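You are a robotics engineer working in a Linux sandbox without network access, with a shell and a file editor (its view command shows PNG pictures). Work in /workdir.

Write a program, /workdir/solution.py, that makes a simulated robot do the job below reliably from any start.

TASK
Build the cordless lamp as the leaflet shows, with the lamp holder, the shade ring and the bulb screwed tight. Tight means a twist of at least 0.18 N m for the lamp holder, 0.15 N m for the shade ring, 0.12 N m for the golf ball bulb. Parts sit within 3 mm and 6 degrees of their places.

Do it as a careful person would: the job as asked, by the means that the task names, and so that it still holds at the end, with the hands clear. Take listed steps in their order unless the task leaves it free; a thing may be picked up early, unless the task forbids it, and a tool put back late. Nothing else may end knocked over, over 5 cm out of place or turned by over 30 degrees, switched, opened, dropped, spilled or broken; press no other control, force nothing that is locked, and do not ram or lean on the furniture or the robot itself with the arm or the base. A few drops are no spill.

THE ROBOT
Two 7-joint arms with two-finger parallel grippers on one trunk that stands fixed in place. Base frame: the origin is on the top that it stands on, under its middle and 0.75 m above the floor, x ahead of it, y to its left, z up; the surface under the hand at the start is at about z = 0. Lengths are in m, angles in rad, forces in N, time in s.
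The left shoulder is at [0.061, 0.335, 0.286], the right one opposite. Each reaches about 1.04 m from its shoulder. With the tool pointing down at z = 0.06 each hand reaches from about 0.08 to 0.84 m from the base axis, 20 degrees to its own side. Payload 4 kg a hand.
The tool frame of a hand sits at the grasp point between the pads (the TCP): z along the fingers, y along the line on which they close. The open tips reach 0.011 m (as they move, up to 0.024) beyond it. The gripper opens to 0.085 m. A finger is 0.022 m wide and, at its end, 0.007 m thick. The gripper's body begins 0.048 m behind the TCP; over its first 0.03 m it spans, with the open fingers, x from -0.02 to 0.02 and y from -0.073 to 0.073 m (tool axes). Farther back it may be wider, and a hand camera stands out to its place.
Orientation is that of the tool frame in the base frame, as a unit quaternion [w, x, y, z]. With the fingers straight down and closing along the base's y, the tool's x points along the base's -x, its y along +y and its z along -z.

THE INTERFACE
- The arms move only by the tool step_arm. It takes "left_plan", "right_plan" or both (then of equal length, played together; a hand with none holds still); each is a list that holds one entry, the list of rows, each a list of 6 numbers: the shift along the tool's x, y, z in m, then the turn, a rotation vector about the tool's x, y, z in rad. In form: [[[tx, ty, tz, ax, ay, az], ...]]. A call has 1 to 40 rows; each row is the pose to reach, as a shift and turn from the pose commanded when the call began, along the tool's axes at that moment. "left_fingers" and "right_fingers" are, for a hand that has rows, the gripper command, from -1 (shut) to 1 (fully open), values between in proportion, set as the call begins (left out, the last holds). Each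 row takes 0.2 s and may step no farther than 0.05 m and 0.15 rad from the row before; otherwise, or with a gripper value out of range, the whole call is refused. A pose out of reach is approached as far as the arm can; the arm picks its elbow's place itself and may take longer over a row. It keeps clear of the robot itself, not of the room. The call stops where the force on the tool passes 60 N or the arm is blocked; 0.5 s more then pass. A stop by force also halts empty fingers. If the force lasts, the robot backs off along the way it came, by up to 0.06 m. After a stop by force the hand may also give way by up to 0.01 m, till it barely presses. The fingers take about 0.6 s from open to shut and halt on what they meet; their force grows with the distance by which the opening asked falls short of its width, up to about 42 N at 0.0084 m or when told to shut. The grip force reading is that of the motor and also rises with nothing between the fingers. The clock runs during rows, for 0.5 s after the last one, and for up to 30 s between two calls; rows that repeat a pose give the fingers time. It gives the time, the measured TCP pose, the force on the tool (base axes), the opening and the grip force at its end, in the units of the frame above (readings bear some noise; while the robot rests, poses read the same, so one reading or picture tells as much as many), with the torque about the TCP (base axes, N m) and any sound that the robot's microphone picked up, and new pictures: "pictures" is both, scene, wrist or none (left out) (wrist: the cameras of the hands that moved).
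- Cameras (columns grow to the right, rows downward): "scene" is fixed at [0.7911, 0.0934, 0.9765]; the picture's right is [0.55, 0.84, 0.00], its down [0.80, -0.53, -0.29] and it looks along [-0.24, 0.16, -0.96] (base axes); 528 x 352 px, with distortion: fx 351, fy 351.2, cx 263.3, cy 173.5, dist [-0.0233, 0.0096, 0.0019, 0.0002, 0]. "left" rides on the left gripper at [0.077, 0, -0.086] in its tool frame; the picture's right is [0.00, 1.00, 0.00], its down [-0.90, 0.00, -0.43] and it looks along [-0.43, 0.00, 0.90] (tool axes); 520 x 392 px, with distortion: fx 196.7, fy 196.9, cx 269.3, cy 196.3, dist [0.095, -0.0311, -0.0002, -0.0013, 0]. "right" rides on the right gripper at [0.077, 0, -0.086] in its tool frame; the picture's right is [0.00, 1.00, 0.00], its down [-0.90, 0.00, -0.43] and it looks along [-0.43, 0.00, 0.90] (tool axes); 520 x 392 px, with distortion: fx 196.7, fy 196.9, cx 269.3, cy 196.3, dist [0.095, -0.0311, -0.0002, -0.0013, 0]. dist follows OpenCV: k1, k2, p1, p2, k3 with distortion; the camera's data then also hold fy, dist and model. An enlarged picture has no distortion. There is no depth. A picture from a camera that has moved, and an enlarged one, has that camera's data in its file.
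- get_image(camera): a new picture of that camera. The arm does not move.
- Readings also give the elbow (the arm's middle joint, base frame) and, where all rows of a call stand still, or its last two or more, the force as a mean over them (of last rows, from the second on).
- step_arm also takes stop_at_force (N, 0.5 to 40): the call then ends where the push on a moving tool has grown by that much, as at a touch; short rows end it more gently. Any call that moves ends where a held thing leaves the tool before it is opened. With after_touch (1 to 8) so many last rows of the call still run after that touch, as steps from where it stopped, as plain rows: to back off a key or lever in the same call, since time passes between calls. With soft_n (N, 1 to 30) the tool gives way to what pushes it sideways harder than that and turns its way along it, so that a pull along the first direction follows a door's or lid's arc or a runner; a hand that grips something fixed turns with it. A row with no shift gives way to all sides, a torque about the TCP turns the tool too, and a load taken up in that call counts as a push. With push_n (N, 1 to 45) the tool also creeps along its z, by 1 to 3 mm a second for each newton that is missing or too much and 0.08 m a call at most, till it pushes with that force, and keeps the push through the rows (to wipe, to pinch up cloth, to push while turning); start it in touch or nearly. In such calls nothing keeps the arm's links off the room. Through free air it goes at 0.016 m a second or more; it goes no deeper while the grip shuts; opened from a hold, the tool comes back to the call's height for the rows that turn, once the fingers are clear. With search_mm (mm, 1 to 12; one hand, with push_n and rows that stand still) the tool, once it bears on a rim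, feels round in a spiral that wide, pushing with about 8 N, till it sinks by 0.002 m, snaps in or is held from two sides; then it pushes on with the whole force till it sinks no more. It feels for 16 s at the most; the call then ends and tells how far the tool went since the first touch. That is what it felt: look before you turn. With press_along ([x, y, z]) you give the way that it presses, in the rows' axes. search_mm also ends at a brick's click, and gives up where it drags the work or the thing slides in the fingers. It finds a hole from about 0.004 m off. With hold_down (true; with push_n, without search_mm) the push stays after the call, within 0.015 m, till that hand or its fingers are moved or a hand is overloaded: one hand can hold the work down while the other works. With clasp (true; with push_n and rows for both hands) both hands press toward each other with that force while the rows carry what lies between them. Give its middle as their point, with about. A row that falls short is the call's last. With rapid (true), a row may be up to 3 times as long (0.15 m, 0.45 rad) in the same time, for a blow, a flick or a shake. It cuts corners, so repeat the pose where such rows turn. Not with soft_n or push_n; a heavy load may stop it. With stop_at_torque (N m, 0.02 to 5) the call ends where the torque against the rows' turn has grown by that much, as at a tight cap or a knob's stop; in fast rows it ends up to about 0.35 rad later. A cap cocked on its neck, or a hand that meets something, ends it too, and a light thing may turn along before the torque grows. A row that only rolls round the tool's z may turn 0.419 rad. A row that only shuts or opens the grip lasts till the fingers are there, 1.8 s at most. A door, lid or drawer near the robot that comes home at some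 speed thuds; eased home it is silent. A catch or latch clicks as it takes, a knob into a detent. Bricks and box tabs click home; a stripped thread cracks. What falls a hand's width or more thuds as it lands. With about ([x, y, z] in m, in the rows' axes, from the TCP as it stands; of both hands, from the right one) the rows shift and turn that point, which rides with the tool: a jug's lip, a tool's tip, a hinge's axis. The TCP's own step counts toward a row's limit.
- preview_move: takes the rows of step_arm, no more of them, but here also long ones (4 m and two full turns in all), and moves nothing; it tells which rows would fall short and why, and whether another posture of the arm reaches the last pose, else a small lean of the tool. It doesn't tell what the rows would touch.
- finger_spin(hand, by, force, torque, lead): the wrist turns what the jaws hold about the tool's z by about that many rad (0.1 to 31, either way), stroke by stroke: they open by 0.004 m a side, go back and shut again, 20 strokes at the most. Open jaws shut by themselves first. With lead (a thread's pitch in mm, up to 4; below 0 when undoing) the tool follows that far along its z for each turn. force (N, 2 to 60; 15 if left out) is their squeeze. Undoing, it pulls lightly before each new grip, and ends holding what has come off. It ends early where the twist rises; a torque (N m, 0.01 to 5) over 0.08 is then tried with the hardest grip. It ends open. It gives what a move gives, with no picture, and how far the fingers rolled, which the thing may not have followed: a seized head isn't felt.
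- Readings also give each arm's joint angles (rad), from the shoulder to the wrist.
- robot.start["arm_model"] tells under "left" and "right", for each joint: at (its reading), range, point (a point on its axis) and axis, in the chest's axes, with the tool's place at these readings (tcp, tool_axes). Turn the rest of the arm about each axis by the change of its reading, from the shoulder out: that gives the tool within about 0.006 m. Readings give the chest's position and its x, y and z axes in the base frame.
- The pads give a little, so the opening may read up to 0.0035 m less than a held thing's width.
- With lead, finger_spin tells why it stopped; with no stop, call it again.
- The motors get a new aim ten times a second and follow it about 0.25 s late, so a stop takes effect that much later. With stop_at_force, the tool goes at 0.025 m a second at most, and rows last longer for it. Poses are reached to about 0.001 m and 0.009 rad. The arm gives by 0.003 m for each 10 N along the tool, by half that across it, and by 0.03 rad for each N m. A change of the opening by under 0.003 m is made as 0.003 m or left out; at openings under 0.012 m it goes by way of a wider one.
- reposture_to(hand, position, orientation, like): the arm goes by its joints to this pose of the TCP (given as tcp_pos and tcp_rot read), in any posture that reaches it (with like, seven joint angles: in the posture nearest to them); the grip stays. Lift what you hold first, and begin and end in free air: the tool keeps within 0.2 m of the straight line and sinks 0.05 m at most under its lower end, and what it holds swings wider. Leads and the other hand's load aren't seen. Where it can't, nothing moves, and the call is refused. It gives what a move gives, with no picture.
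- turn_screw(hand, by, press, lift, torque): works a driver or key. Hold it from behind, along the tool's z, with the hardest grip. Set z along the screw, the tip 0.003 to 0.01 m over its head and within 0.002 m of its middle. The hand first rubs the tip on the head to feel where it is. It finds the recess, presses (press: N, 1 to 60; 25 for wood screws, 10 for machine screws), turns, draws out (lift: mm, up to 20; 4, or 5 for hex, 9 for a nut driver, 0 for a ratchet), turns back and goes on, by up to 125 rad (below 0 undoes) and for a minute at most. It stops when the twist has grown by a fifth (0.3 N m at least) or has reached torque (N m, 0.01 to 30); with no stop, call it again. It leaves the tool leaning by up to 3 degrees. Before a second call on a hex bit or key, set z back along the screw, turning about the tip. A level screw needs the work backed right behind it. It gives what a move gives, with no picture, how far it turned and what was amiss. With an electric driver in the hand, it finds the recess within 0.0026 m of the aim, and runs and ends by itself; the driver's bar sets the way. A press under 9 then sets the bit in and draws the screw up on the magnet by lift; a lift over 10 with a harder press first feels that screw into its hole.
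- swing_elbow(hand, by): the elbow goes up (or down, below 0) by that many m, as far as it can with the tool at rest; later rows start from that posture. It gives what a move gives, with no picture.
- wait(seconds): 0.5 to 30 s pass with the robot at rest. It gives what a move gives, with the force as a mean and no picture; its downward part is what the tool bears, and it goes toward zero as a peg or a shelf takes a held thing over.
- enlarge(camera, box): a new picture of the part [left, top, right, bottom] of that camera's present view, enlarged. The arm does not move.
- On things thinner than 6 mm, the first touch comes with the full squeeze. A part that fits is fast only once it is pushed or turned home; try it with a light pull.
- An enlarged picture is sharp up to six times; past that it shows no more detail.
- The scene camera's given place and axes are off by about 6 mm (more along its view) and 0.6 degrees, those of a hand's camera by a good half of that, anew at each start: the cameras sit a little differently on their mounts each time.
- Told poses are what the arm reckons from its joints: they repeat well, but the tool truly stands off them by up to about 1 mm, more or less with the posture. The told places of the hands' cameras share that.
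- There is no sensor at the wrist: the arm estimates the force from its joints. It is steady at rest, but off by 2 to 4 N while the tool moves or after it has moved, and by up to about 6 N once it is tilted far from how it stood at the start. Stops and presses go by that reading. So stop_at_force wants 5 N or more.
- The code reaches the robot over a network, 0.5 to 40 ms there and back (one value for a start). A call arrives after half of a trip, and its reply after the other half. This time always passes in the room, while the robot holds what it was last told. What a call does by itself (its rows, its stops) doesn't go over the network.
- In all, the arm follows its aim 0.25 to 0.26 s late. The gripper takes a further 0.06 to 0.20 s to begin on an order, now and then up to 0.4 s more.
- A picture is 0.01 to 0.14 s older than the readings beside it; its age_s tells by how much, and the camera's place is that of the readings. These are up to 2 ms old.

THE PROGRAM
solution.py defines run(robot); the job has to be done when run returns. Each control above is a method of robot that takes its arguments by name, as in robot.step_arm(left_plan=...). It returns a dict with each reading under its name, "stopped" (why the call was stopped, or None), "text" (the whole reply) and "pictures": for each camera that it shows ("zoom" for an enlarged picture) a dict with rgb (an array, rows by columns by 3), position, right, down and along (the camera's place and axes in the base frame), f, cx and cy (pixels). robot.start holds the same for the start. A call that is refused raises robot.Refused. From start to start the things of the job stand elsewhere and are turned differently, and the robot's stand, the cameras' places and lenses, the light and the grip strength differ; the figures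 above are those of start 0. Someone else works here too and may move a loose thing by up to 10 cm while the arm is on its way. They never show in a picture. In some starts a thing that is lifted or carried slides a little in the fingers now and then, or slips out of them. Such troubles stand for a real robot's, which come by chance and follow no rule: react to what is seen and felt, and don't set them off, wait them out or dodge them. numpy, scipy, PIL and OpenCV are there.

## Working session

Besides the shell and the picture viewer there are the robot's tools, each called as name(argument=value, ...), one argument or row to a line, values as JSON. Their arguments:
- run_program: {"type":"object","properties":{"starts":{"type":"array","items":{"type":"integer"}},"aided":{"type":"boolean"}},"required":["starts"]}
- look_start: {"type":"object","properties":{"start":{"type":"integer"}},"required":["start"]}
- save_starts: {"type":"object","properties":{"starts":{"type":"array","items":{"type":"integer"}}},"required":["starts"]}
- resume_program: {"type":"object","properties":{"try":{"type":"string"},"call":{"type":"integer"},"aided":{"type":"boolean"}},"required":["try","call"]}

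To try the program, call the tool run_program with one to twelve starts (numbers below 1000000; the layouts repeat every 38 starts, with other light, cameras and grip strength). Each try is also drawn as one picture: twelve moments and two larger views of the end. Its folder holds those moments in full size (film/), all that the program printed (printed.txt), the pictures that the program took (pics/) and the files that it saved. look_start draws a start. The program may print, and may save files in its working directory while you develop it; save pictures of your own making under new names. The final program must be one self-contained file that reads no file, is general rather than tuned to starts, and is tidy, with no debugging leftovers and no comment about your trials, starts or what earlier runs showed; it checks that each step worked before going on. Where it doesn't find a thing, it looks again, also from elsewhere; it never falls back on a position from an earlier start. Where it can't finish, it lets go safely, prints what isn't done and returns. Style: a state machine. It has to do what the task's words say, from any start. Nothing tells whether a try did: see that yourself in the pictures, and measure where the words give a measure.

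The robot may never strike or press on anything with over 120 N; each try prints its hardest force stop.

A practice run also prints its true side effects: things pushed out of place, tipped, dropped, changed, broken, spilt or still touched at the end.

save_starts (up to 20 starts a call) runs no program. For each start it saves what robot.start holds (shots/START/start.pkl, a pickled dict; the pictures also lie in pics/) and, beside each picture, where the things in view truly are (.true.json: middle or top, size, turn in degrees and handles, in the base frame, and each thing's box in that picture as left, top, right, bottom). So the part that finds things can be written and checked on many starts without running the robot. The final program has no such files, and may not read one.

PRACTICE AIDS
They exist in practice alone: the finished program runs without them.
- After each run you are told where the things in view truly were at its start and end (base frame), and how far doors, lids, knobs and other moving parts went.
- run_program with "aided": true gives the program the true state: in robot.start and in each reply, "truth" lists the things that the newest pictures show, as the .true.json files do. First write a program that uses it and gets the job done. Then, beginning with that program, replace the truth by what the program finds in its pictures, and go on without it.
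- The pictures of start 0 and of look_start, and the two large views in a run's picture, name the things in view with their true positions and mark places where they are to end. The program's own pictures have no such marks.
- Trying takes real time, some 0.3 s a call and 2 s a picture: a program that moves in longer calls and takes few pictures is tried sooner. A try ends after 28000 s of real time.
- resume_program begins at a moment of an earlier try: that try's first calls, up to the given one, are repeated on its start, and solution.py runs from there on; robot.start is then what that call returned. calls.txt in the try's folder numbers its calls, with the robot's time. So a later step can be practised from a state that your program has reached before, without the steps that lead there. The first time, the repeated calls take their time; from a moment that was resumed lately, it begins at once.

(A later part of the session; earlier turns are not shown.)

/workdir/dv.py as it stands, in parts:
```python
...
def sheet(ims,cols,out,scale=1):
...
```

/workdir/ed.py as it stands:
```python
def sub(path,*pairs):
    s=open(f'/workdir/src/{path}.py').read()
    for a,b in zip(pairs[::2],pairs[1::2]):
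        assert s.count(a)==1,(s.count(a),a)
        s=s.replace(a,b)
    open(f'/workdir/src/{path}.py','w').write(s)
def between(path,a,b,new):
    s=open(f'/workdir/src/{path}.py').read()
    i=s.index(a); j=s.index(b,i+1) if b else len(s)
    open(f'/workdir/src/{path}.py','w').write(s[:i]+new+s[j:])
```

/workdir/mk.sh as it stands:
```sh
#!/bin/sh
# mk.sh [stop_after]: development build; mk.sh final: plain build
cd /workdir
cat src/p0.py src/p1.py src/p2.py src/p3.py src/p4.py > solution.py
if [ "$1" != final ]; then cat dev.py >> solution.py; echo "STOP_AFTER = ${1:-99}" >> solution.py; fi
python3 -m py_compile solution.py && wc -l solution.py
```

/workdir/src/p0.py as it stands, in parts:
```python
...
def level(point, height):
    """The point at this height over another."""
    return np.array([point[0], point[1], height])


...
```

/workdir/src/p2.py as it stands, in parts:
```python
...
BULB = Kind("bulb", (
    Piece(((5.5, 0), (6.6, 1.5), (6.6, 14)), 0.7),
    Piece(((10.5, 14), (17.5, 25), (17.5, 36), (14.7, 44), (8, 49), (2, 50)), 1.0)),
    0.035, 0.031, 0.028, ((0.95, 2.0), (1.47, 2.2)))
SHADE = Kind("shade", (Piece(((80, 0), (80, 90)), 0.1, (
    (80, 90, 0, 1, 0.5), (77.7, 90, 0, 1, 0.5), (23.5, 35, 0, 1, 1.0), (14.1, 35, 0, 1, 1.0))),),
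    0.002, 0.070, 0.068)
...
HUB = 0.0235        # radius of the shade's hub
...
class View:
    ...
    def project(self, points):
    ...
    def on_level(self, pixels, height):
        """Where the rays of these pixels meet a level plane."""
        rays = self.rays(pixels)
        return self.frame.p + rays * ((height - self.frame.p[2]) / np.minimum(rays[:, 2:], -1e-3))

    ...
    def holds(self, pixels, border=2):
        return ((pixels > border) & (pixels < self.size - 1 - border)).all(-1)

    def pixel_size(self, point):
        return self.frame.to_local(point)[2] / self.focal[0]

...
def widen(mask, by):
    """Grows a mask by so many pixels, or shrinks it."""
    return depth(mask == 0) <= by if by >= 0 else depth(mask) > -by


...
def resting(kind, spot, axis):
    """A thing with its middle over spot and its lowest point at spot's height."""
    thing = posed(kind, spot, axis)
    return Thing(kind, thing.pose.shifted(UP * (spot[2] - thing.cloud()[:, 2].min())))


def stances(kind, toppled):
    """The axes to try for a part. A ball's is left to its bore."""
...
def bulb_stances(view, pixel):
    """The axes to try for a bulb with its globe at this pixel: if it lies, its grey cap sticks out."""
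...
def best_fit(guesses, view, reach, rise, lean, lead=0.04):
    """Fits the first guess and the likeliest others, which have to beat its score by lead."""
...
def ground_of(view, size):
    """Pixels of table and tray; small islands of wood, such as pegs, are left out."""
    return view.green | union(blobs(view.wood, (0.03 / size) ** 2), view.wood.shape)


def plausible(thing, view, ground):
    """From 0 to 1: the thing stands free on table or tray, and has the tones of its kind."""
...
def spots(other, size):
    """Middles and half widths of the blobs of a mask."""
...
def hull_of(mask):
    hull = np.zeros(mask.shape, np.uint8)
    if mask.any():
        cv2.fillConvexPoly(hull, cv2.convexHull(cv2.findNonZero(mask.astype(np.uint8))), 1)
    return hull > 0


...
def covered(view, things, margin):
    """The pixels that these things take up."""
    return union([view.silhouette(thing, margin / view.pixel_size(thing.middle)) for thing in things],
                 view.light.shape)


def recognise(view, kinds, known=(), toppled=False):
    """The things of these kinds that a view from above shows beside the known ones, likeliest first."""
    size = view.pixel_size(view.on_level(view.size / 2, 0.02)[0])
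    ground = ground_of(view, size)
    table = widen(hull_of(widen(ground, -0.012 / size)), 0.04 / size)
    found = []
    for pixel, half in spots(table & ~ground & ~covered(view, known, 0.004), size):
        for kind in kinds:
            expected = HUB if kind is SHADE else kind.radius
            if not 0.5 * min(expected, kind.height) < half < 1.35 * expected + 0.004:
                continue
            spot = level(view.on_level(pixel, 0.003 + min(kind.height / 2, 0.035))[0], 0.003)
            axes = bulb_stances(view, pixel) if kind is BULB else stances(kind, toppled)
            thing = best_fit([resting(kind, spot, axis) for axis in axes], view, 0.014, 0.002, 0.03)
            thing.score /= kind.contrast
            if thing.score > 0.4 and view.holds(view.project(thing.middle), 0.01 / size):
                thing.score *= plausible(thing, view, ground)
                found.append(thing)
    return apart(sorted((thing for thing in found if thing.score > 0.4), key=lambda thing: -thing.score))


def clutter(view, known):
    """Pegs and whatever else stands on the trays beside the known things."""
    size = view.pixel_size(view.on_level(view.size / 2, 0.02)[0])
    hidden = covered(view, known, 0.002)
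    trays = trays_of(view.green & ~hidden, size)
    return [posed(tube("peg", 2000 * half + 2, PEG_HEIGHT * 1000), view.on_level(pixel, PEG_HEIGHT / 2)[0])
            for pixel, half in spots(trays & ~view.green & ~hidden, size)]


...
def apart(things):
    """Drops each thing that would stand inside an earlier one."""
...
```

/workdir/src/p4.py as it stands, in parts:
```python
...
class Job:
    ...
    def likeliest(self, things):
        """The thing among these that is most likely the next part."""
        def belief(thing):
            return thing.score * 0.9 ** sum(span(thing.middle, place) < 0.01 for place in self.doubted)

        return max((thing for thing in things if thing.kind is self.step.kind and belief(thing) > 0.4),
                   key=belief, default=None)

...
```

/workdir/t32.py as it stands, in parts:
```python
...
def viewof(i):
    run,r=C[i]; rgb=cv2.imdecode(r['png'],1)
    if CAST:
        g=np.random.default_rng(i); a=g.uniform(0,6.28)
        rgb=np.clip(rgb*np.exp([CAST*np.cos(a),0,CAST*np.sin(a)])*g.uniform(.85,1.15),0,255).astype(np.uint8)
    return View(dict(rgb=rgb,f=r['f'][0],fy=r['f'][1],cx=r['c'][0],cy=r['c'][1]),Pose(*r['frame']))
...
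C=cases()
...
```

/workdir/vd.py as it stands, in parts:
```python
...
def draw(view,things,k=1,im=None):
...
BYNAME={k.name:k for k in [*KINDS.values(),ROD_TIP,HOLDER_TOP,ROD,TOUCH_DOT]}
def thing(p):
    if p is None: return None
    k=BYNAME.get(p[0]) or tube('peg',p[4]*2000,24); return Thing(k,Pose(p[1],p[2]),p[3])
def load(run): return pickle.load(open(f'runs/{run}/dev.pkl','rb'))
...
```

```bash
cat /tmp/bash_jobs.1000/9d47ccda590b/stdout
```

```text
330 scans 950 s Counter({'ok': 302, 'false': 67, 'tilt': 5, 'miss': 1})
[(('bulb', 'false'), 1), (('neck sleeve', 'false'), 11), (('neck sleeve', 'miss'), 1), (('shade ring', 'false'), 7), (('shade ring', 'tilt'), 1), (('small ball', 'false'), 1), (('spacer', 'false'), 47), (('spacer', 'tilt'), 4)]
[('74', 28, 'spacer', 'tilt', 0.88), ('74', 28, 'spacer', 'false', 0.67), ('74', 28, 'neck sleeve', 'false', 0.66), ('74', 28, 'spacer', 'false', 0.52), ('74', 40, 'spacer', 'false', 0.42), ('31', 47, 'spacer', 'false', 0.43), ('31', 341, 'shade ring', 'false', 0.46), ('30', 28, 'neck sleeve', 'false', 0.45), ('28', 34, 'spacer', 'false', 0.56), ('28', 34, 'spacer', 'false', 0.56), ('27', 28, 'spacer', 'false', 0.62), ('27', 28, 'neck sleeve', 'false', 0.5), ('24', 28, 'spacer', 'tilt', 0.87), ('24', 28, 'spacer', 'false', 0.44), ('23', 36, 'shade ring', 'tilt', 0.72), ('23', 36, 'spacer', 'false', 0.5), ('23', 36, 'spacer', 'false', 0.47), ('23', 49, 'shade ring', 'false', 0.44), ('22', 32, 'spacer', 'false', 0.58), ('22', 348, 'shade ring', 'false', 0.44), ('20', 28, 'spacer', 'tilt', 0.85), ('20', 28, 'spacer', 'false', 0.67), ('20', 28, 'spacer', 'false', 0.53), ('11', 38, 'neck sleeve', 'miss', 0.0), ('11', 38, 'spacer', 'false', 0.84), ('7', 32, 'spacer', 'false', 0.51), ('4', 45, 'spacer', 'tilt', 0.89), ('4', 45,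 'spacer', 'false', 0.66), ('4', 45, 'spacer', 'false', 0.49), ('4', 45, 'spacer', 'false', 0.48), ('4', 45, 'spacer', 'false', 0.47), ('4', 45, 'spacer', 'false', 0.47), ('4', 57, 'spacer', 'false', 0.43), ('3', 36, 'spacer', 'false', 0.41), ('3', 36, 'neck sleeve', 'false', 0.41), ('3', 36, 'shade ring', 'false', 0.41), ('3', 36, 'spacer', 'false', 0.41), ('18', 29, 'spacer', 'false', 0.62), ('18', 29, 'spacer', 'false', 0.49), ('18', 29, 'spacer', 'false', 0.46)]
{'neck sleeve': [0.78, 0.79], 'spacer': [0.8, 0.81], 'shade': [0.88, 0.89], 'shade ring': [0.61, 0.64], 'medium ball': [0.75, 0.84], 'small ball': [0.8, 0.87], 'bulb': [0.68, 0.7], 'large ball': [0.76, 0.85], 'lamp holder': [0.88, 0.88], 'foot collar': [0.61, 0.64]}
```

```bash
cd /workdir && cat > t39.py <<'E'
import sys; sys.argv=['x','x','0.02','top']
from t32 import *
R=[x for x in pickle.load(open('v/t32_top.pkl','rb')) if x[4]=='tilt' or x[4]=='false' and x[5]>0.55]
def f(i):
    r=C[i][1]; v=viewof(i); return draw(v,recognise(v,[BYNAME[k] for k in r['kinds']],[thing(p) for p in r['known']],True))
if __name__=='__main__':
    I=sorted({x[0] for x in R})[:12]
    with Pool(2) as p: sheet(p.map(f,I,1),4,'v/a.png',0.8)
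E
export OMP_NUM_THREADS=1 OPENBLAS_NUM_THREADS=1; python3 t39.py
```

```text
(no output)
```

View /workdir/v/a.png

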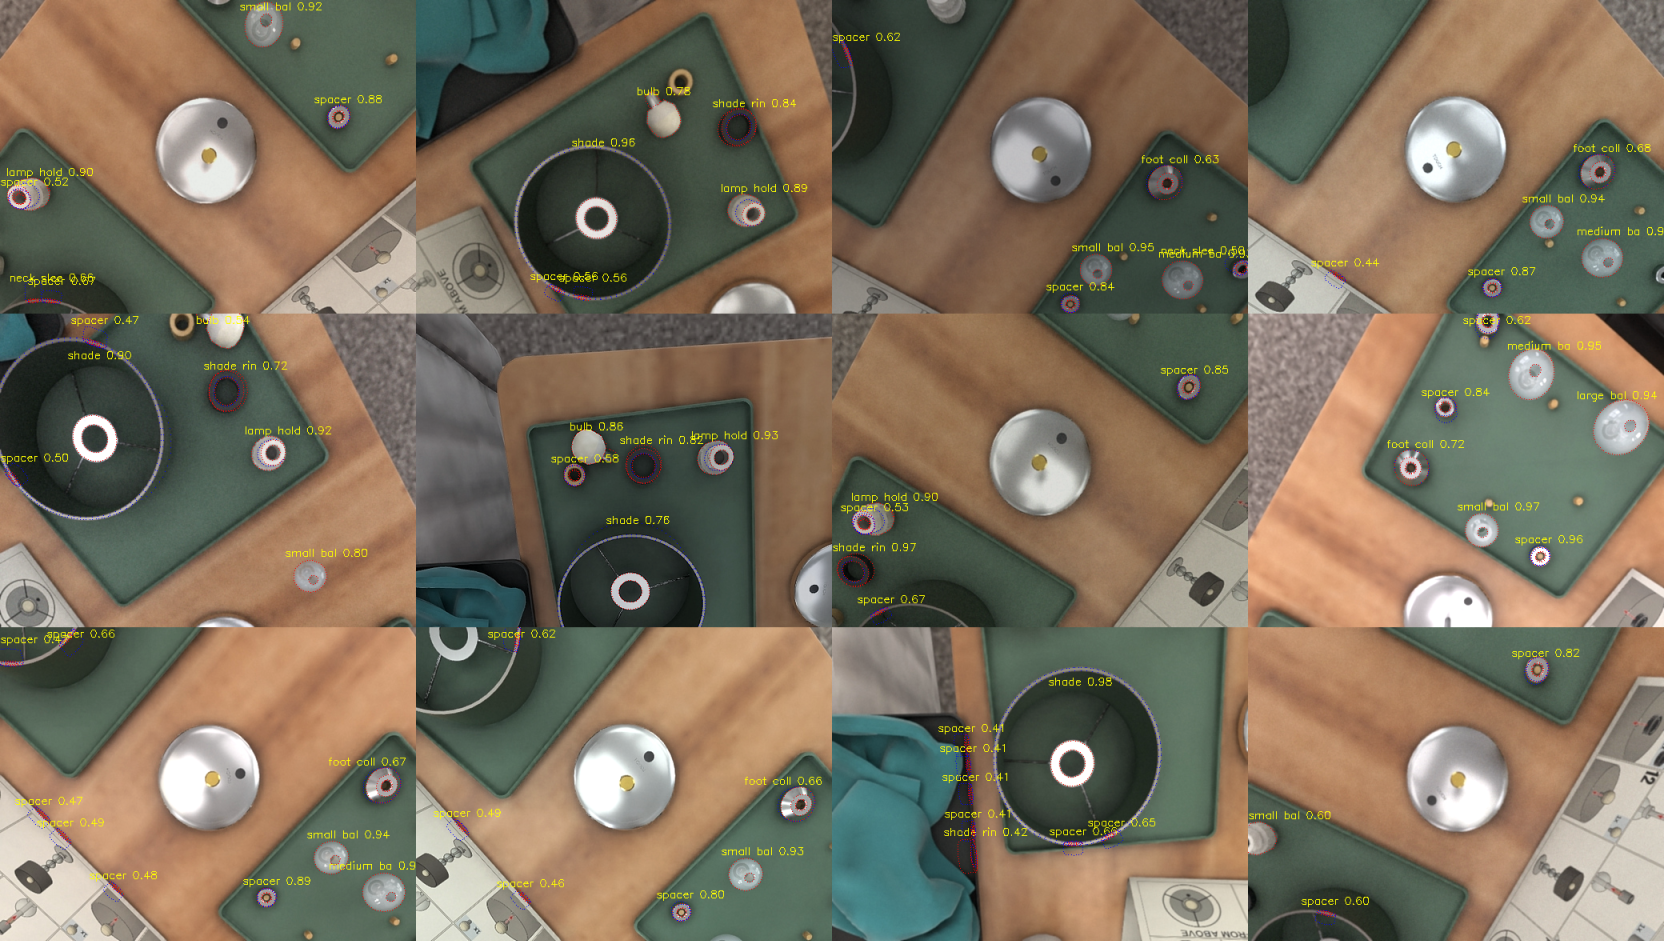

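```bash
cd /workdir && python3 - <<'E'
from ed import *
between('p2','def recognise(','def clutter(','''def identify(view, ground, pixel, kinds, toppled):
    """A thing of each of these kinds that fits the blob at a pixel."""
    found = []
    for kind in kinds:
        spot = level(view.on_level(pixel, 0.003 + min(kind.height / 2, 0.035))[0], 0.003)
        axes = bulb_stances(view, pixel) if kind is BULB else stances(kind, toppled)
        thing = best_fit([resting(kind, spot, axis) for axis in axes], view, 0.014, 0.002, 0.03)
        thing.score /= kind.contrast
        if thing.score > 0.45 and view.holds(view.project(thing.middle), 0.01 / view.pixel_size(spot)):
            thing.score *= plausible(thing, view, ground)
            found.append(thing)
    return found


def recognise(view, kinds, known=(), toppled=False):
    """The things of these kinds that a view from above shows beside the known ones, likeliest first."""
    size = view.pixel_size(view.on_level(view.size / 2, 0.02)[0])
    ground = ground_of(view, size)
    table = widen(hull_of(widen(ground, -0.012 / size)), 0.04 / size)
    radii = {kind: HUB if kind is SHADE else kind.radius for kind in kinds}
    found, kept = [], []
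    for pixel, half in spots(table & ~ground & ~covered(view, known, 0.004), size):
        sized = [kind for kind in kinds if 0.5 * min(radii[kind], kind.height) < half < 1.35 * radii[kind] + 0.004]
        things = identify(view, ground, pixel, sized, False)
        if toppled and not any(thing.score > 0.7 for thing in things):
            things = identify(view, ground, pixel, sized, True)
        found += [thing for thing in things if thing.score > 0.45]
    for thing in apart(sorted(found, key=lambda thing: -thing.score)):
        column, row = view.project(thing.middle).round().astype(int)
        if not covered(view, kept, 0.003)[row, column]:
            kept.append(thing)
    return kept


''')
sub('p4','belief(thing) > 0.4)','belief(thing) > 0.5)')
E
export OMP_NUM_THREADS=1 OPENBLAS_NUM_THREADS=1; python3 t32.py top 0.02 top
```

```text
Still running in the background as job /tmp/bash_jobs.1000/d3f571f5f3e8 (pid 5280).
```

```bash
cd /workdir; cat /tmp/bash_jobs.1000/d3f571f5f3e8/stdout | cut -c1-900; ./mk.sh
```

```text
330 scans 864 s Counter({'ok': 307, 'false': 31, 'tilt': 1})
[(('bulb', 'false'), 1), (('neck sleeve', 'false'), 3), (('shade ring', 'false'), 1), (('shade ring', 'tilt'), 1), (('small ball', 'false'), 1), (('spacer', 'false'), 25)]
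[('74', 28, 'spacer', 'false', 0.67), ('74', 28, 'neck sleeve', 'false', 0.66), ('74', 28, 'spacer', 'false', 0.49), ('31', 341, 'shade ring', 'false', 0.46), ('30', 28, 'neck sleeve', 'false', 0.45), ('27', 28, 'spacer', 'false', 0.62), ('23', 36, 'shade ring', 'tilt', 0.72), ('23', 36, 'spacer', 'false', 0.47), ('22', 32, 'spacer', 'false', 0.58), ('20', 28, 'spacer', 'false', 0.67), ('4', 45, 'spacer', 'false', 0.66), ('4', 45, 'spacer', 'false', 0.49), ('4', 45, 'spacer', 'false', 0.48), ('4', 45, 'spacer', 'false', 0.47), ('4', 45, 'spacer', 'false', 0.47), ('18', 29, 'spacer', 'false', 0.62), ('18', 29, 'spacer', 'false', 0.49), ('18', 29, 'spacer', 'false', 0.46), ('17', 38, 'spacer', 'false', 0.66), ('17', 38, 'spacer', 'false', 0.65), ('10', 29, 'spacer', 'false', 0.49), ('10', 29, 'spacer', 'false', 0.48), ('10', 29, 'spacer', 'false', 0.48), ('10', 29, 'spacer', 'false', 0.48)
{'lamp holder': [0.88, 0.88], 'foot collar': [0.61, 0.64], 'shade ring': [0.61, 0.64], 'bulb': [0.68, 0.7], 'large ball': [0.76, 0.85], 'medium ball': [0.75, 0.84], 'neck sleeve': [0.78, 0.79], 'small ball': [0.8, 0.87], 'spacer': [0.8, 0.8], 'shade': [0.88, 0.89]}
1897 solution.py
```

run_program(
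  starts=[74,108,50,57,41,42,45,48,49,51,52,53],
  aided=true,
)

```text
start 74: the program ran to its end; ended at 937 s after 516 calls; force stops 0; side effects: none; picture: runs/026_start74/film.png
truly, at the start (base frame, m): lamp base middle [0.513, 0.269, 0.114], turned 53.0 degrees; foot collar middle [0.68, 0.234, 0.014], turned 130.0 degrees; large crystal ball middle [0.62, -0.002, 0.031], turned 143.0 degrees; spacer middle [0.756, 0.081, 0.011], turned -177.0 degrees; medium crystal ball middle [0.698, 0.059, 0.027], turned 130.0 degrees; spacer middle [0.532, 0.115, 0.011], turned 130.0 degrees; small crystal ball middle [0.632, 0.193, 0.022], turned -100.0 degrees; neck sleeve middle [0.699, 0.148, 0.017], turned 143.0 degrees; drum shade middle [0.307, 0.48, 0.05], turned 10.0 degrees; lamp holder middle [0.495, 0.478, 0.034], turned 128.0 degrees; shade ring middle [0.473, 0.561, 0.013], turned -17.0 degrees; golf ball bulb middle [0.409, 0.562, 0.023], turned -109.0 degrees; cordless lamp leaflet middle [0.266, 0.103, 0.133], turned 127.0 degrees; lamp shade tray middle [0.367, 0.478, 0.012], turned 128.0 degrees
truly, at the end (base frame, m): lamp base middle [0.518, 0.267, 0.114], turned -15.0 degrees; foot collar middle [0.518, 0.267, 0.029], turned 34.0 degrees; large crystal ball middle [0.519, 0.267, 0.064], turned 35.0 degrees; medium crystal ball middle [0.519, 0.267, 0.123], turned 50.0 degrees; spacer middle [0.519, 0.268, 0.096], turned 99.0 degrees; small crystal ball middle [0.519, 0.268, 0.174], turned -165.0 degrees; neck sleeve middle [0.518, 0.267, 0.203], turned 143.0 degrees; drum shade middle [0.517, 0.267, 0.262], turned 104.0 degrees; lamp holder middle [0.518, 0.267, 0.244], turned -101.0 degrees; shade ring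 middle [0.518, 0.267, 0.26], turned -114.0 degrees; golf ball bulb middle [0.518, 0.267, 0.282], turned -53.0 degrees
The lamp is built.
done 11 sim 936.9 real 2856 again {'10:ALIGN': 2}

start 108: the program ran to its end; ended at 996 s after 543 calls; force stops 0; side effects: none; picture: runs/026_start108/film.png
truly, at the start (base frame, m): lamp base middle [0.501, 0.267, 0.114], turned -62.0 degrees; foot collar middle [0.64, 0.189, 0.014], turned 127.0 degrees; large crystal ball middle [0.637, 0.054, 0.031], turned -61.0 degrees; spacer middle [0.732, 0.065, 0.011], turned 127.0 degrees; medium crystal ball middle [0.643, -0.072, 0.023], turned 49.0 degrees; spacer middle [0.485, 0.079, 0.011], turned 127.0 degrees; small crystal ball middle [0.569, 0.117, 0.022], turned 127.0 degrees; neck sleeve middle [0.736, 0.01, 0.012], turned -62.0 degrees; drum shade middle [0.257, 0.432, 0.05], turned 31.0 degrees; lamp holder middle [0.458, 0.438, 0.034], turned 127.0 degrees; shade ring middle [0.389, 0.496, 0.013], turned 64.0 degrees; golf ball bulb middle [0.377, 0.603, 0.022], turned -169.0 degrees; storm peg middle [0.566, -0.648, 0.243], turned -152.0 degrees; parcel label middle [0.566, -0.648, 0.125], turned -143.0 degrees; storm peg middle [0.602, -0.696, 0.243], turned -137.0 degrees; peg tray middle [0.62, -0.72, 0.237], turned -143.0 degrees
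truly, at the end (base frame, m): lamp base middle [0.503, 0.27, 0.114], turned -115.0 degrees; foot collar middle [0.503, 0.269, 0.029], turned 34.0 degrees; large crystal ball middle [0.504, 0.269, 0.064], turned -136.0 degrees; spacer middle [0.503, 0.27, 0.096], turned 50.0 degrees; medium crystal ball middle [0.503, 0.27, 0.123], turned -35.0 degrees; spacer middle [0.503, 0.269, 0.151], turned -157.0 degrees; small crystal ball middle [0.504, 0.269, 0.174], turned -111.0 degrees; neck sleeve middle [0.503, 0.269, 0.203], turned -146.0 degrees; drum shade middle [0.502, 0.27, 0.262], turned 119.0 degrees; lamp holder middle [0.503, 0.27, 0.244], turned -164.0 degrees; shade ring middle [0.503, 0.27, 0.26], turned 14.0 degrees; golf ball bulb middle [0.503, 0.27, 0.282], turned 3.0 degrees
The lamp is built.
done 11 sim 995.6 real 3090 again {'5:ALIGN': 2, '5:LOWER': 2, '10:ALIGN': 2}

start 50: the program ran to its end; ended at 1056 s after 530 calls; force stops 0; side effects: none; picture: runs/026_start50/film.png
truly, at the start (base frame, m): lamp base middle [0.335, -0.301, 0.114], turned -116.0 degrees; foot collar middle [0.356, -0.532, 0.014], turned 46.0 degrees; large crystal ball middle [0.1, -0.478, 0.031], turned 156.0 degrees; spacer middle [0.249, -0.644, 0.011], turned 46.0 degrees; medium crystal ball middle [0.207, -0.562, 0.027], turned -132.0 degrees; spacer middle [0.222, -0.397, 0.011], turned 46.0 degrees; small crystal ball middle [0.473, -0.406, 0.017], turned -150.0 degrees; neck sleeve middle [0.285, -0.616, 0.017], turned 58.0 degrees; drum shade middle [0.529, -0.159, 0.05], turned 50.0 degrees; lamp holder middle [0.596, -0.32, 0.034], turned 50.0 degrees; shade ring middle [0.628, -0.259, 0.013], turned -163.0 degrees; golf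 ball bulb middle [0.715, -0.172, 0.022], turned -133.0 degrees; teal shorts middle [0.651, 0.102, 0.036], its own corners (two of the hem, then the upper outer ends) [[0.589, 0.098, 0.006], [0.678, 0.031, 0.006], [0.673, 0.003, 0.03], [0.555, 0.071, 0.01]], the middle of its top edge [0.703, 0.034, 0.05], 19% lying open; lamp stem tray middle [0.232, -0.517, 0.008], turned 46.0 degrees; lamp shade tray middle [0.571, -0.195, 0.012], turned 50.0 degrees; cordless lamp leaflet middle [0.24, -0.075, 0.133], turned 38.0 degrees
truly, at the end (base frame, m): lamp base middle [0.337, -0.3, 0.114], turned -143.0 degrees; foot collar middle [0.337, -0.3, 0.029], turned -96.0 degrees; large crystal ball middle [0.338, -0.299, 0.064], turned 62.0 degrees; medium crystal ball middle [0.337, -0.301, 0.123], turned 111.0 degrees; small crystal ball middle [0.337, -0.3, 0.174], turned -131.0 degrees; neck sleeve middle [0.337, -0.3, 0.203], turned -83.0 degrees; drum shade middle [0.337, -0.301, 0.262], turned 97.0 degrees; lamp holder middle [0.337, -0.3, 0.244], turned 51.0 degrees; shade ring middle [0.337, -0.3, 0.26], turned 142.0 degrees; golf ball bulb middle [0.337, -0.3, 0.282], turned -9.0 degrees
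The lamp is built.
done 11 sim 1056.4 real 3103 again {'10:FIND': 2, '10:GRASP': 2, '10:SET_DOWN': 1, '10:ALIGN': 2}

start 57: the program ran to its end; ended at 929 s after 501 calls; force stops 0; side effects: none; picture: runs/026_start57/film.png
truly, at the start (base frame, m): lamp base middle [0.416, 0.288, 0.114], turned -137.0 degrees; foot collar middle [0.635, 0.292, 0.014], turned 144.0 degrees; large crystal ball middle [0.771, 0.117, 0.027], turned -40.0 degrees; spacer middle [0.76, 0.201, 0.011], turned 144.0 degrees; medium crystal ball middle [0.648, 0.052, 0.027], turned 179.0 degrees; spacer middle [0.518, 0.142, 0.011], turned 144.0 degrees; small crystal ball middle [0.51, 0.373, 0.017], turned -47.0 degrees; neck sleeve middle [0.82, 0.187, 0.012], turned -106.0 degrees; drum shade middle [0.203, 0.447, 0.05], turned -119.0 degrees; lamp holder middle [0.394, 0.491, 0.034], turned 142.0 degrees; shade ring middle [0.354, 0.567, 0.013], turned -62.0 degrees; golf ball bulb middle [0.268, 0.589, 0.032], turned 142.0 degrees; cordless lamp leaflet middle [0.254, 0.076, 0.133], turned 136.0 degrees; lamp shade tray middle [0.27, 0.461, 0.012], turned 142.0 degrees; lamp stem tray middle [0.636, 0.167, 0.008], turned 144.0 degrees
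truly, at the end (base frame, m): lamp base middle [0.419, 0.288, 0.114], turned -166.0 degrees; foot collar middle [0.419, 0.288, 0.029], turned 84.0 degrees; large crystal ball middle [0.418, 0.288, 0.064], turned -130.0 degrees; medium crystal ball middle [0.419, 0.289, 0.123], turned 136.0 degrees; spacer middle [0.418, 0.288, 0.096], turned 85.0 degrees; small crystal ball middle [0.419, 0.289, 0.174], turned -96.0 degrees; neck sleeve middle [0.419, 0.288, 0.203], turned 166.0 degrees; drum shade middle [0.418, 0.287, 0.262], turned 74.0 degrees; lamp holder middle [0.419, 0.288, 0.244], turned -89.0 degrees; shade ring middle [0.419, 0.288, 0.26], turned 91.0 degrees; golf ball bulb middle [0.419, 0.288, 0.282], turned -139.0 degrees
The lamp is built.
done 11 sim 928.6 real 2790 again {}

start 41: the program ran to its end; ended at 993 s after 533 calls; force stops 0; side effects: none; picture: runs/026_start41/film.png
truly, at the start (base frame, m): lamp base middle [0.466, 0.222, 0.114], turned 24.0 degrees; foot collar middle [0.621, 0.123, 0.014], turned 121.0 degrees; large crystal ball middle [0.481, -0.072, 0.031], turned -107.0 degrees; spacer middle [0.674, 0.026, 0.011], turned 131.0 degrees; medium crystal ball middle [0.582, -0.042, 0.027], turned -164.0 degrees; spacer middle [0.457, 0.028, 0.011], turned 121.0 degrees; small crystal ball middle [0.544, 0.058, 0.022], turned 121.0 degrees; neck sleeve middle [0.682, -0.075, 0.012], turned -169.0 degrees; drum shade middle [0.298, 0.395, 0.05], turned 64.0 degrees; lamp holder middle [0.491, 0.394, 0.034], turned 121.0 degrees; shade ring middle [0.449, 0.463, 0.013], turned 121.0 degrees; golf ball bulb middle [0.385, 0.552, 0.022], turned -48.0 degrees; cordless lamp leaflet middle [0.192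, 0.051, 0.133], turned 121.0 degrees; lamp shade tray middle [0.364, 0.41, 0.012], turned 121.0 degrees; lamp stem tray middle [0.575, 0.007, 0.008], turned 121.0 degrees
truly, at the end (base frame, m): lamp base middle [0.467, 0.223, 0.114], turned -2.0 degrees; foot collar middle [0.468, 0.224, 0.029], turned 52.0 degrees; medium crystal ball middle [0.467, 0.224, 0.123], turned 118.0 degrees; small crystal ball middle [0.467, 0.224, 0.174], turned 113.0 degrees; neck sleeve middle [0.466, 0.224, 0.203], turned -82.0 degrees; drum shade middle [0.467, 0.224, 0.262], turned -122.0 degrees; lamp holder middle [0.467, 0.223, 0.244], turned -3.0 degrees; shade ring middle [0.467, 0.223, 0.26], turned 81.0 degrees; golf ball bulb middle [0.467, 0.223, 0.282], turned -167.0 degrees
The lamp is built.
done 11 sim 992.6 real 2918 again {'10:FIND': 5, '10:GRASP': 4, '10:SET_DOWN': 1, '10:ALIGN': 2}

start 42: the program ran to its end; ended at 955 s after 505 calls; force stops 0; side effects: none; picture: runs/026_start42/film.png
truly, at the start (base frame, m): lamp base middle [0.49, -0.403, 0.114], turned 1.0 degrees; foot collar middle [0.451, -0.605, 0.014], turned 39.0 degrees; large crystal ball middle [0.21, -0.528, 0.031], turned 117.0 degrees; spacer middle [0.315, -0.688, 0.011], turned -174.0 degrees; medium crystal ball middle [0.324, -0.597, 0.027], turned 82.0 degrees; spacer middle [0.336, -0.454, 0.011], turned 39.0 degrees; small crystal ball middle [0.377, -0.536, 0.022], turned 39.0 degrees; neck sleeve middle [0.404, -0.678, 0.017], turned -82.0 degrees; drum shade middle [0.693, -0.255, 0.05], turned 63.0 degrees; lamp holder middle [0.707, -0.421, 0.034], turned 36.0 degrees; shade ring middle [0.772, -0.374, 0.013], turned 36.0 degrees; golf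 ball bulb middle [0.836, -0.327, 0.032], turned 36.0 degrees; cordless lamp leaflet middle [0.369, -0.152, 0.133], turned 33.0 degrees; lamp stem tray middle [0.33, -0.574, 0.008], turned 39.0 degrees; lamp shade tray middle [0.713, -0.293, 0.012], turned 36.0 degrees; teal shorts middle [0.827, -0.015, 0.036], its own corners (two of the hem, then the upper outer ends) [[0.764, -0.011, 0.006], [0.844, -0.089, 0.006], [0.835, -0.116, 0.03], [0.727, -0.034, 0.01]], the middle of its top edge [0.869, -0.09, 0.05], 19% lying open
truly, at the end (base frame, m): lamp base middle [0.493, -0.401, 0.114], turned -31.0 degrees; large crystal ball middle [0.493, -0.402, 0.064], turned 34.0 degrees; medium crystal ball middle [0.494, -0.401, 0.123], turned -85.0 degrees; spacer middle [0.493, -0.401, 0.096], turned -18.0 degrees; small crystal ball middle [0.494, -0.402, 0.174], turned -1.0 degrees; neck sleeve middle [0.493, -0.402, 0.203], turned 24.0 degrees; drum shade middle [0.494, -0.402, 0.262], turned 81.0 degrees; lamp holder middle [0.493, -0.401, 0.244], turned -71.0 degrees; shade ring middle [0.493, -0.401, 0.26], turned -97.0 degrees; golf ball bulb middle [0.493, -0.401, 0.282], turned 105.0 degrees
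The lamp is built.
done 11 sim 954.8 real 2902 again {}

start 45: the program ran to its end; ended at 1061 s after 532 calls; force stops 0; side effects: none; picture: runs/026_start45/film.png
truly, at the start (base frame, m): lamp base middle [0.384, -0.321, 0.114], turned 60.0 degrees; foot collar middle [0.373, -0.509, 0.014], turned 52.0 degrees; large crystal ball middle [0.162, -0.429, 0.031], turned 175.0 degrees; spacer middle [0.278, -0.607, 0.011], turned -27.0 degrees; medium crystal ball middle [0.103, -0.505, 0.027], turned 65.0 degrees; spacer middle [0.227, -0.387, 0.011], turned 52.0 degrees; small crystal ball middle [0.26, -0.466, 0.022], turned -131.0 degrees; neck sleeve middle [0.285, -0.699, 0.012], turned -134.0 degrees; drum shade middle [0.549, -0.095, 0.05], turned 50.0 degrees; lamp holder middle [0.583, -0.279, 0.034], turned 52.0 degrees; shade ring middle [0.632, -0.216, 0.013], turned 52.0 degrees; golf ball bulb middle [0.689, -0.122, 0.023], turned -136.0 degrees; cordless lamp leaflet middle [0.214, -0.084, 0.133], turned 50.0 degrees; lamp stem tray middle [0.248, -0.506, 0.008], turned 52.0 degrees; teal shorts middle [0.605, 0.151, 0.036], its own corners (two of the hem, then the upper outer ends) [[0.543, 0.141, 0.006], [0.639, 0.083, 0.006], [0.636, 0.055, 0.03], [0.513, 0.111, 0.01]], the middle of its top edge [0.664, 0.088, 0.05], 19% lying open; lamp shade tray middle [0.553, -0.154, 0.012], turned 52.0 degrees
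truly, at the end (base frame, m): lamp base middle [0.385, -0.32, 0.114], turned 21.0 degrees; foot collar middle [0.385, -0.319, 0.029], turned -99.0 degrees; large crystal ball middle [0.384, -0.319, 0.064], turned 82.0 degrees; medium crystal ball middle [0.384, -0.319, 0.123], turned -4.0 degrees; spacer middle [0.384, -0.319, 0.096], turned -3.0 degrees; small crystal ball middle [0.385, -0.32, 0.174], turned 75.0 degrees; neck sleeve middle [0.385, -0.32, 0.203], turned 20.0 degrees; drum shade middle [0.385, -0.32, 0.262], turned 18.0 degrees; lamp holder middle [0.385, -0.32, 0.244], turned 53.0 degrees; shade ring middle [0.385, -0.32, 0.26], turned -71.0 degrees; golf ball bulb middle [0.385, -0.32, 0.282], turned 137.0 degrees
The lamp is built.
done 11 sim 1060.8 real 3113 again {'0:SURVEY': 2, '0:FIND': 3, '0:GRASP': 2, '0:ALIGN': 2, '0:RECOVER': 1, '10:ALIGN': 2}

start 48: the program ran to its end; ended at 1071 s after 566 calls; force stops 0; side effects: none; picture: runs/026_start48/film.png
truly, at the start (base frame, m): lamp base middle [0.49, -0.355, 0.114], turned -114.0 degrees; foot collar middle [0.522, -0.58, 0.014], turned 48.0 degrees; large crystal ball middle [0.33, -0.51, 0.031], turned 48.0 degrees; spacer middle [0.418, -0.696, 0.011], turned 48.0 degrees; medium crystal ball middle [0.388, -0.603, 0.027], turned -52.0 degrees; spacer middle [0.383, -0.45, 0.011], turned 48.0 degrees; small crystal ball middle [0.483, -0.528, 0.022], turned -164.0 degrees; neck sleeve middle [0.457, -0.606, 0.017], turned -172.0 degrees; drum shade middle [0.689, -0.191, 0.05], turned 43.0 degrees; lamp holder middle [0.736, -0.36, 0.034], turned 43.0 degrees; shade ring middle [0.766, -0.286, 0.013], turned -116.0 degrees; golf ball bulb middle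 [0.889, -0.264, 0.023], turned 101.0 degrees; cordless lamp leaflet middle [0.366, -0.147, 0.133], turned 42.0 degrees; lamp stem tray middle [0.397, -0.57, 0.008], turned 48.0 degrees
truly, at the end (base frame, m): lamp base middle [0.49, -0.356, 0.114], turned -149.0 degrees; foot collar middle [0.49, -0.357, 0.029], turned -136.0 degrees; large crystal ball middle [0.49, -0.356, 0.064], turned -93.0 degrees; medium crystal ball middle [0.491, -0.356, 0.123], turned 139.0 degrees; spacer middle [0.49, -0.356, 0.096], turned -1.0 degrees; small crystal ball middle [0.49, -0.356, 0.174], turned 3.0 degrees; neck sleeve middle [0.49, -0.357, 0.203], turned -15.0 degrees; drum shade middle [0.49, -0.355, 0.262], turned -31.0 degrees; lamp holder middle [0.49, -0.356, 0.244], turned 112.0 degrees; shade ring middle [0.49, -0.356, 0.26], turned 12.0 degrees; golf ball bulb middle [0.49, -0.356, 0.282], turned 179.0 degrees
The lamp is built.
done 11 sim 1070.7 real 3147 again {'10:FIND': 4, '10:GRASP': 3, '10:SET_DOWN': 1, '10:ALIGN': 2}

start 49: the program ran to its end; ended at 1022 s after 538 calls; force stops 0; side effects: none; picture: runs/026_start49/film.png
truly, at the start (base frame, m): lamp base middle [0.403, 0.167, 0.114], turned 19.0 degrees; foot collar middle [0.592, 0.117, 0.014], turned 120.0 degrees; large crystal ball middle [0.523, -0.109, 0.031], turned -105.0 degrees; spacer middle [0.684, -0.027, 0.011], turned 64.0 degrees; medium crystal ball middle [0.615, -0.044, 0.027], turned -176.0 degrees; spacer middle [0.425, 0.025, 0.011], turned 120.0 degrees; small crystal ball middle [0.489, 0.075, 0.022], turned -85.0 degrees; neck sleeve middle [0.63, 0.052, 0.017], turned 120.0 degrees; drum shade middle [0.262, 0.399, 0.05], turned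 59.0 degrees; lamp holder middle [0.447, 0.385, 0.034], turned 122.0 degrees; shade ring middle [0.405, 0.453, 0.013], turned 122.0 degrees; golf ball bulb middle [0.394, 0.522, 0.022], turned -177.0 degrees; lamp shade tray middle [0.32, 0.4, 0.012], turned 122.0 degrees; cordless lamp leaflet middle [0.167, 0.061, 0.133], turned 119.0 degrees; lamp stem tray middle [0.543, 0.001, 0.008], turned 120.0 degrees
truly, at the end (base frame, m): lamp base middle [0.407, 0.168, 0.114], turned -51.0 degrees; foot collar middle [0.407, 0.167, 0.029], turned -17.0 degrees; large crystal ball middle [0.408, 0.167, 0.064], turned 177.0 degrees; medium crystal ball middle [0.408, 0.167, 0.123], turned 92.0 degrees; spacer middle [0.408, 0.167, 0.096], turned -167.0 degrees; small crystal ball middle [0.408, 0.167, 0.174], turned -173.0 degrees; neck sleeve middle [0.408, 0.167, 0.203], turned 26.0 degrees; drum shade middle [0.407, 0.166, 0.262], turned -172.0 degrees; lamp holder middle [0.407, 0.168, 0.244], turned -105.0 degrees; shade ring middle [0.407, 0.168, 0.26], turned -131.0 degrees; golf ball bulb middle [0.407, 0.168, 0.282], turned -26.0 degrees
The lamp is built.
done 11 sim 1022.0 real 3060 again {'5:FIND': 3, '5:GRASP': 2, '10:FIND': 2, '10:GRASP': 2, '10:SET_DOWN': 1, '10:ALIGN': 2}

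start 51: the program ran to its end; ended at 1001 s after 539 calls; force stops 0; side effects: none; picture: runs/026_start51/film.png
truly, at the start (base frame, m): lamp base middle [0.527, 0.326, 0.114], turned -148.0 degrees; foot collar middle [0.677, 0.252, 0.014], turned 133.0 degrees; large crystal ball middle [0.63, 0.017, 0.031], turned -42.0 degrees; spacer middle [0.783, 0.138, 0.011], turned 133.0 degrees; medium crystal ball middle [0.706, 0.13, 0.027], turned -128.0 degrees; spacer middle [0.535, 0.125, 0.011], turned 133.0 degrees; small crystal ball middle [0.591, 0.187, 0.022], turned -49.0 degrees; neck sleeve middle [0.801, 0.214, 0.012], turned -69.0 degrees; drum shade middle [0.303, 0.448, 0.05], turned 134.0 degrees; lamp holder middle [0.471, 0.497, 0.034], turned 134.0 degrees; shade ring middle [0.393, 0.563, 0.013], turned 178.0 degrees; golf ball bulb middle [0.373, 0.64, 0.023], turned -116.0 degrees; cordless lamp leaflet middle [0.28, 0.087, 0.133], turned 123.0 degrees; lamp shade tray middle [0.343, 0.486, 0.012], turned 134.0 degrees; lamp stem tray middle [0.655, 0.128, 0.008], turned 133.0 degrees
truly, at the end (base frame, m): lamp base middle [0.527, 0.326, 0.114], turned -166.0 degrees; foot collar middle [0.528, 0.326, 0.029], turned 89.0 degrees; large crystal ball middle [0.528, 0.326, 0.064], turned -43.0 degrees; medium crystal ball middle [0.527, 0.326, 0.123], turned -156.0 degrees; spacer middle [0.527, 0.326, 0.096], turned -107.0 degrees; small crystal ball middle [0.527, 0.326, 0.174], turned -117.0 degrees; neck sleeve middle [0.527, 0.326, 0.203], turned -63.0 degrees; drum shade middle [0.526, 0.327, 0.262], turned -48.0 degrees; lamp holder middle [0.527, 0.326, 0.244], turned 161.0 degrees; shade ring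 middle [0.527, 0.326, 0.26], turned -178.0 degrees; golf ball bulb middle [0.527, 0.326, 0.282], turned -46.0 degrees
The lamp is built.
done 11 sim 1000.8 real 3029 again {'10:FIND': 2, '10:GRASP': 2, '10:SET_DOWN': 1, '10:ALIGN': 2}

start 52: the program ran to its end; ended at 974 s after 535 calls; force stops 0; side effects: none; picture: runs/026_start52/film.png
truly, at the start (base frame, m): lamp base middle [0.461, 0.166, 0.114], turned -80.0 degrees; foot collar middle [0.652, 0.134, 0.014], turned 124.0 degrees; large crystal ball middle [0.536, -0.034, 0.031], turned 124.0 degrees; spacer middle [0.718, -0.003, 0.011], turned 1.0 degrees; medium crystal ball middle [0.621, -0.064, 0.027], turned 107.0 degrees; spacer middle [0.492, 0.032, 0.011], turned 124.0 degrees; small crystal ball middle [0.578, 0.066, 0.022], turned 124.0 degrees; neck sleeve middle [0.806, -0.008, 0.012], turned -89.0 degrees; drum shade middle [0.318, 0.403, 0.05], turned 61.0 degrees; lamp holder middle [0.521, 0.416, 0.034], turned 127.0 degrees; shade ring middle [0.473, 0.48, 0.013], turned 127.0 degrees; golf ball bulb middle [0.398, 0.545, 0.023], turned -36.0 degrees; storm peg middle [0.535, -0.698, 0.243], turned -155.0 degrees; storm peg middle [0.568, -0.748, 0.243], turned -140.0 degrees; parcel label middle [0.535, -0.699, 0.125], turned -146.0 degrees; peg tray middle [0.585, -0.773, 0.237], turned -146.0 degrees
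truly, at the end (base frame, m): lamp base middle [0.467, 0.166, 0.114], turned -101.0 degrees; foot collar middle [0.467, 0.166, 0.029], turned 65.0 degrees; large crystal ball middle [0.467, 0.167, 0.064], turned 79.0 degrees; spacer middle [0.468, 0.166, 0.151], turned -148.0 degrees; medium crystal ball middle [0.468, 0.167, 0.123], turned 86.0 degrees; spacer middle [0.468, 0.166, 0.096], turned 74.0 degrees; small crystal ball middle [0.468, 0.166, 0.174], turned 112.0 degrees; neck sleeve middle [0.468, 0.166, 0.203], turned -179.0 degrees; drum shade middle [0.468, 0.166, 0.262], turned 137.0 degrees; lamp holder middle [0.467, 0.166, 0.244], turned -93.0 degrees; shade ring middle [0.467, 0.166, 0.26], turned 12.0 degrees; golf ball bulb middle [0.467, 0.166, 0.282], turned 64.0 degrees
The lamp is built.
done 11 sim 974.5 real 3038 again {'10:ALIGN': 2}

start 53: the program ran to its end; ended at 1024 s after 522 calls; force stops 0; side effects: none; picture: runs/026_start53/film.png
truly, at the start (base frame, m): lamp base middle [0.396, -0.305, 0.114], turned -18.0 degrees; foot collar middle [0.428, -0.512, 0.014], turned 52.0 degrees; large crystal ball middle [0.323, -0.528, 0.031], turned 46.0 degrees; spacer middle [0.333, -0.635, 0.011], turned 52.0 degrees; medium crystal ball middle [0.188, -0.533, 0.027], turned 100.0 degrees; spacer middle [0.281, -0.392, 0.011], turned 52.0 degrees; small crystal ball middle [0.369, -0.444, 0.022], turned -44.0 degrees; neck sleeve middle [0.307, -0.599, 0.017], turned 140.0 degrees; drum shade middle [0.578, -0.094, 0.05], turned -141.0 degrees; lamp holder middle [0.632, -0.268, 0.034], turned 51.0 degrees; shade ring middle [0.711, -0.213, 0.013], turned -121.0 degrees; golf ball bulb middle [0.741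, -0.118, 0.024], turned -134.0 degrees; cordless lamp leaflet middle [0.296, -0.039, 0.133], turned 46.0 degrees; lamp stem tray middle [0.303, -0.511, 0.008], turned 52.0 degrees; lamp shade tray middle [0.603, -0.143, 0.012], turned 51.0 degrees; teal shorts middle [0.655, 0.149, 0.036], its own corners (two of the hem, then the upper outer ends) [[0.593, 0.139, 0.006], [0.689, 0.081, 0.006], [0.687, 0.053, 0.03], [0.563, 0.108, 0.01]], the middle of its top edge [0.714, 0.086, 0.05], 19% lying open
truly, at the end (base frame, m): lamp base middle [0.397, -0.306, 0.114], turned -33.0 degrees; foot collar middle [0.397, -0.305, 0.029], turned -85.0 degrees; large crystal ball middle [0.397, -0.306, 0.064], turned -86.0 degrees; medium crystal ball middle [0.398, -0.305, 0.123], turned -17.0 degrees; spacer middle [0.397, -0.306, 0.096], turned -152.0 degrees; small crystal ball middle [0.398, -0.305, 0.174], turned -20.0 degrees; neck sleeve middle [0.398, -0.306, 0.203], turned -5.0 degrees; drum shade middle [0.398, -0.306, 0.262], turned -158.0 degrees; lamp holder middle [0.397, -0.306, 0.244], turned -58.0 degrees; shade ring middle [0.397, -0.306, 0.26], turned -151.0 degrees; golf ball bulb middle [0.397, -0.306, 0.282], turned 78.0 degrees
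The lamp is built.
done 11 sim 1023.7 real 3029 again {'10:ALIGN': 2}
```

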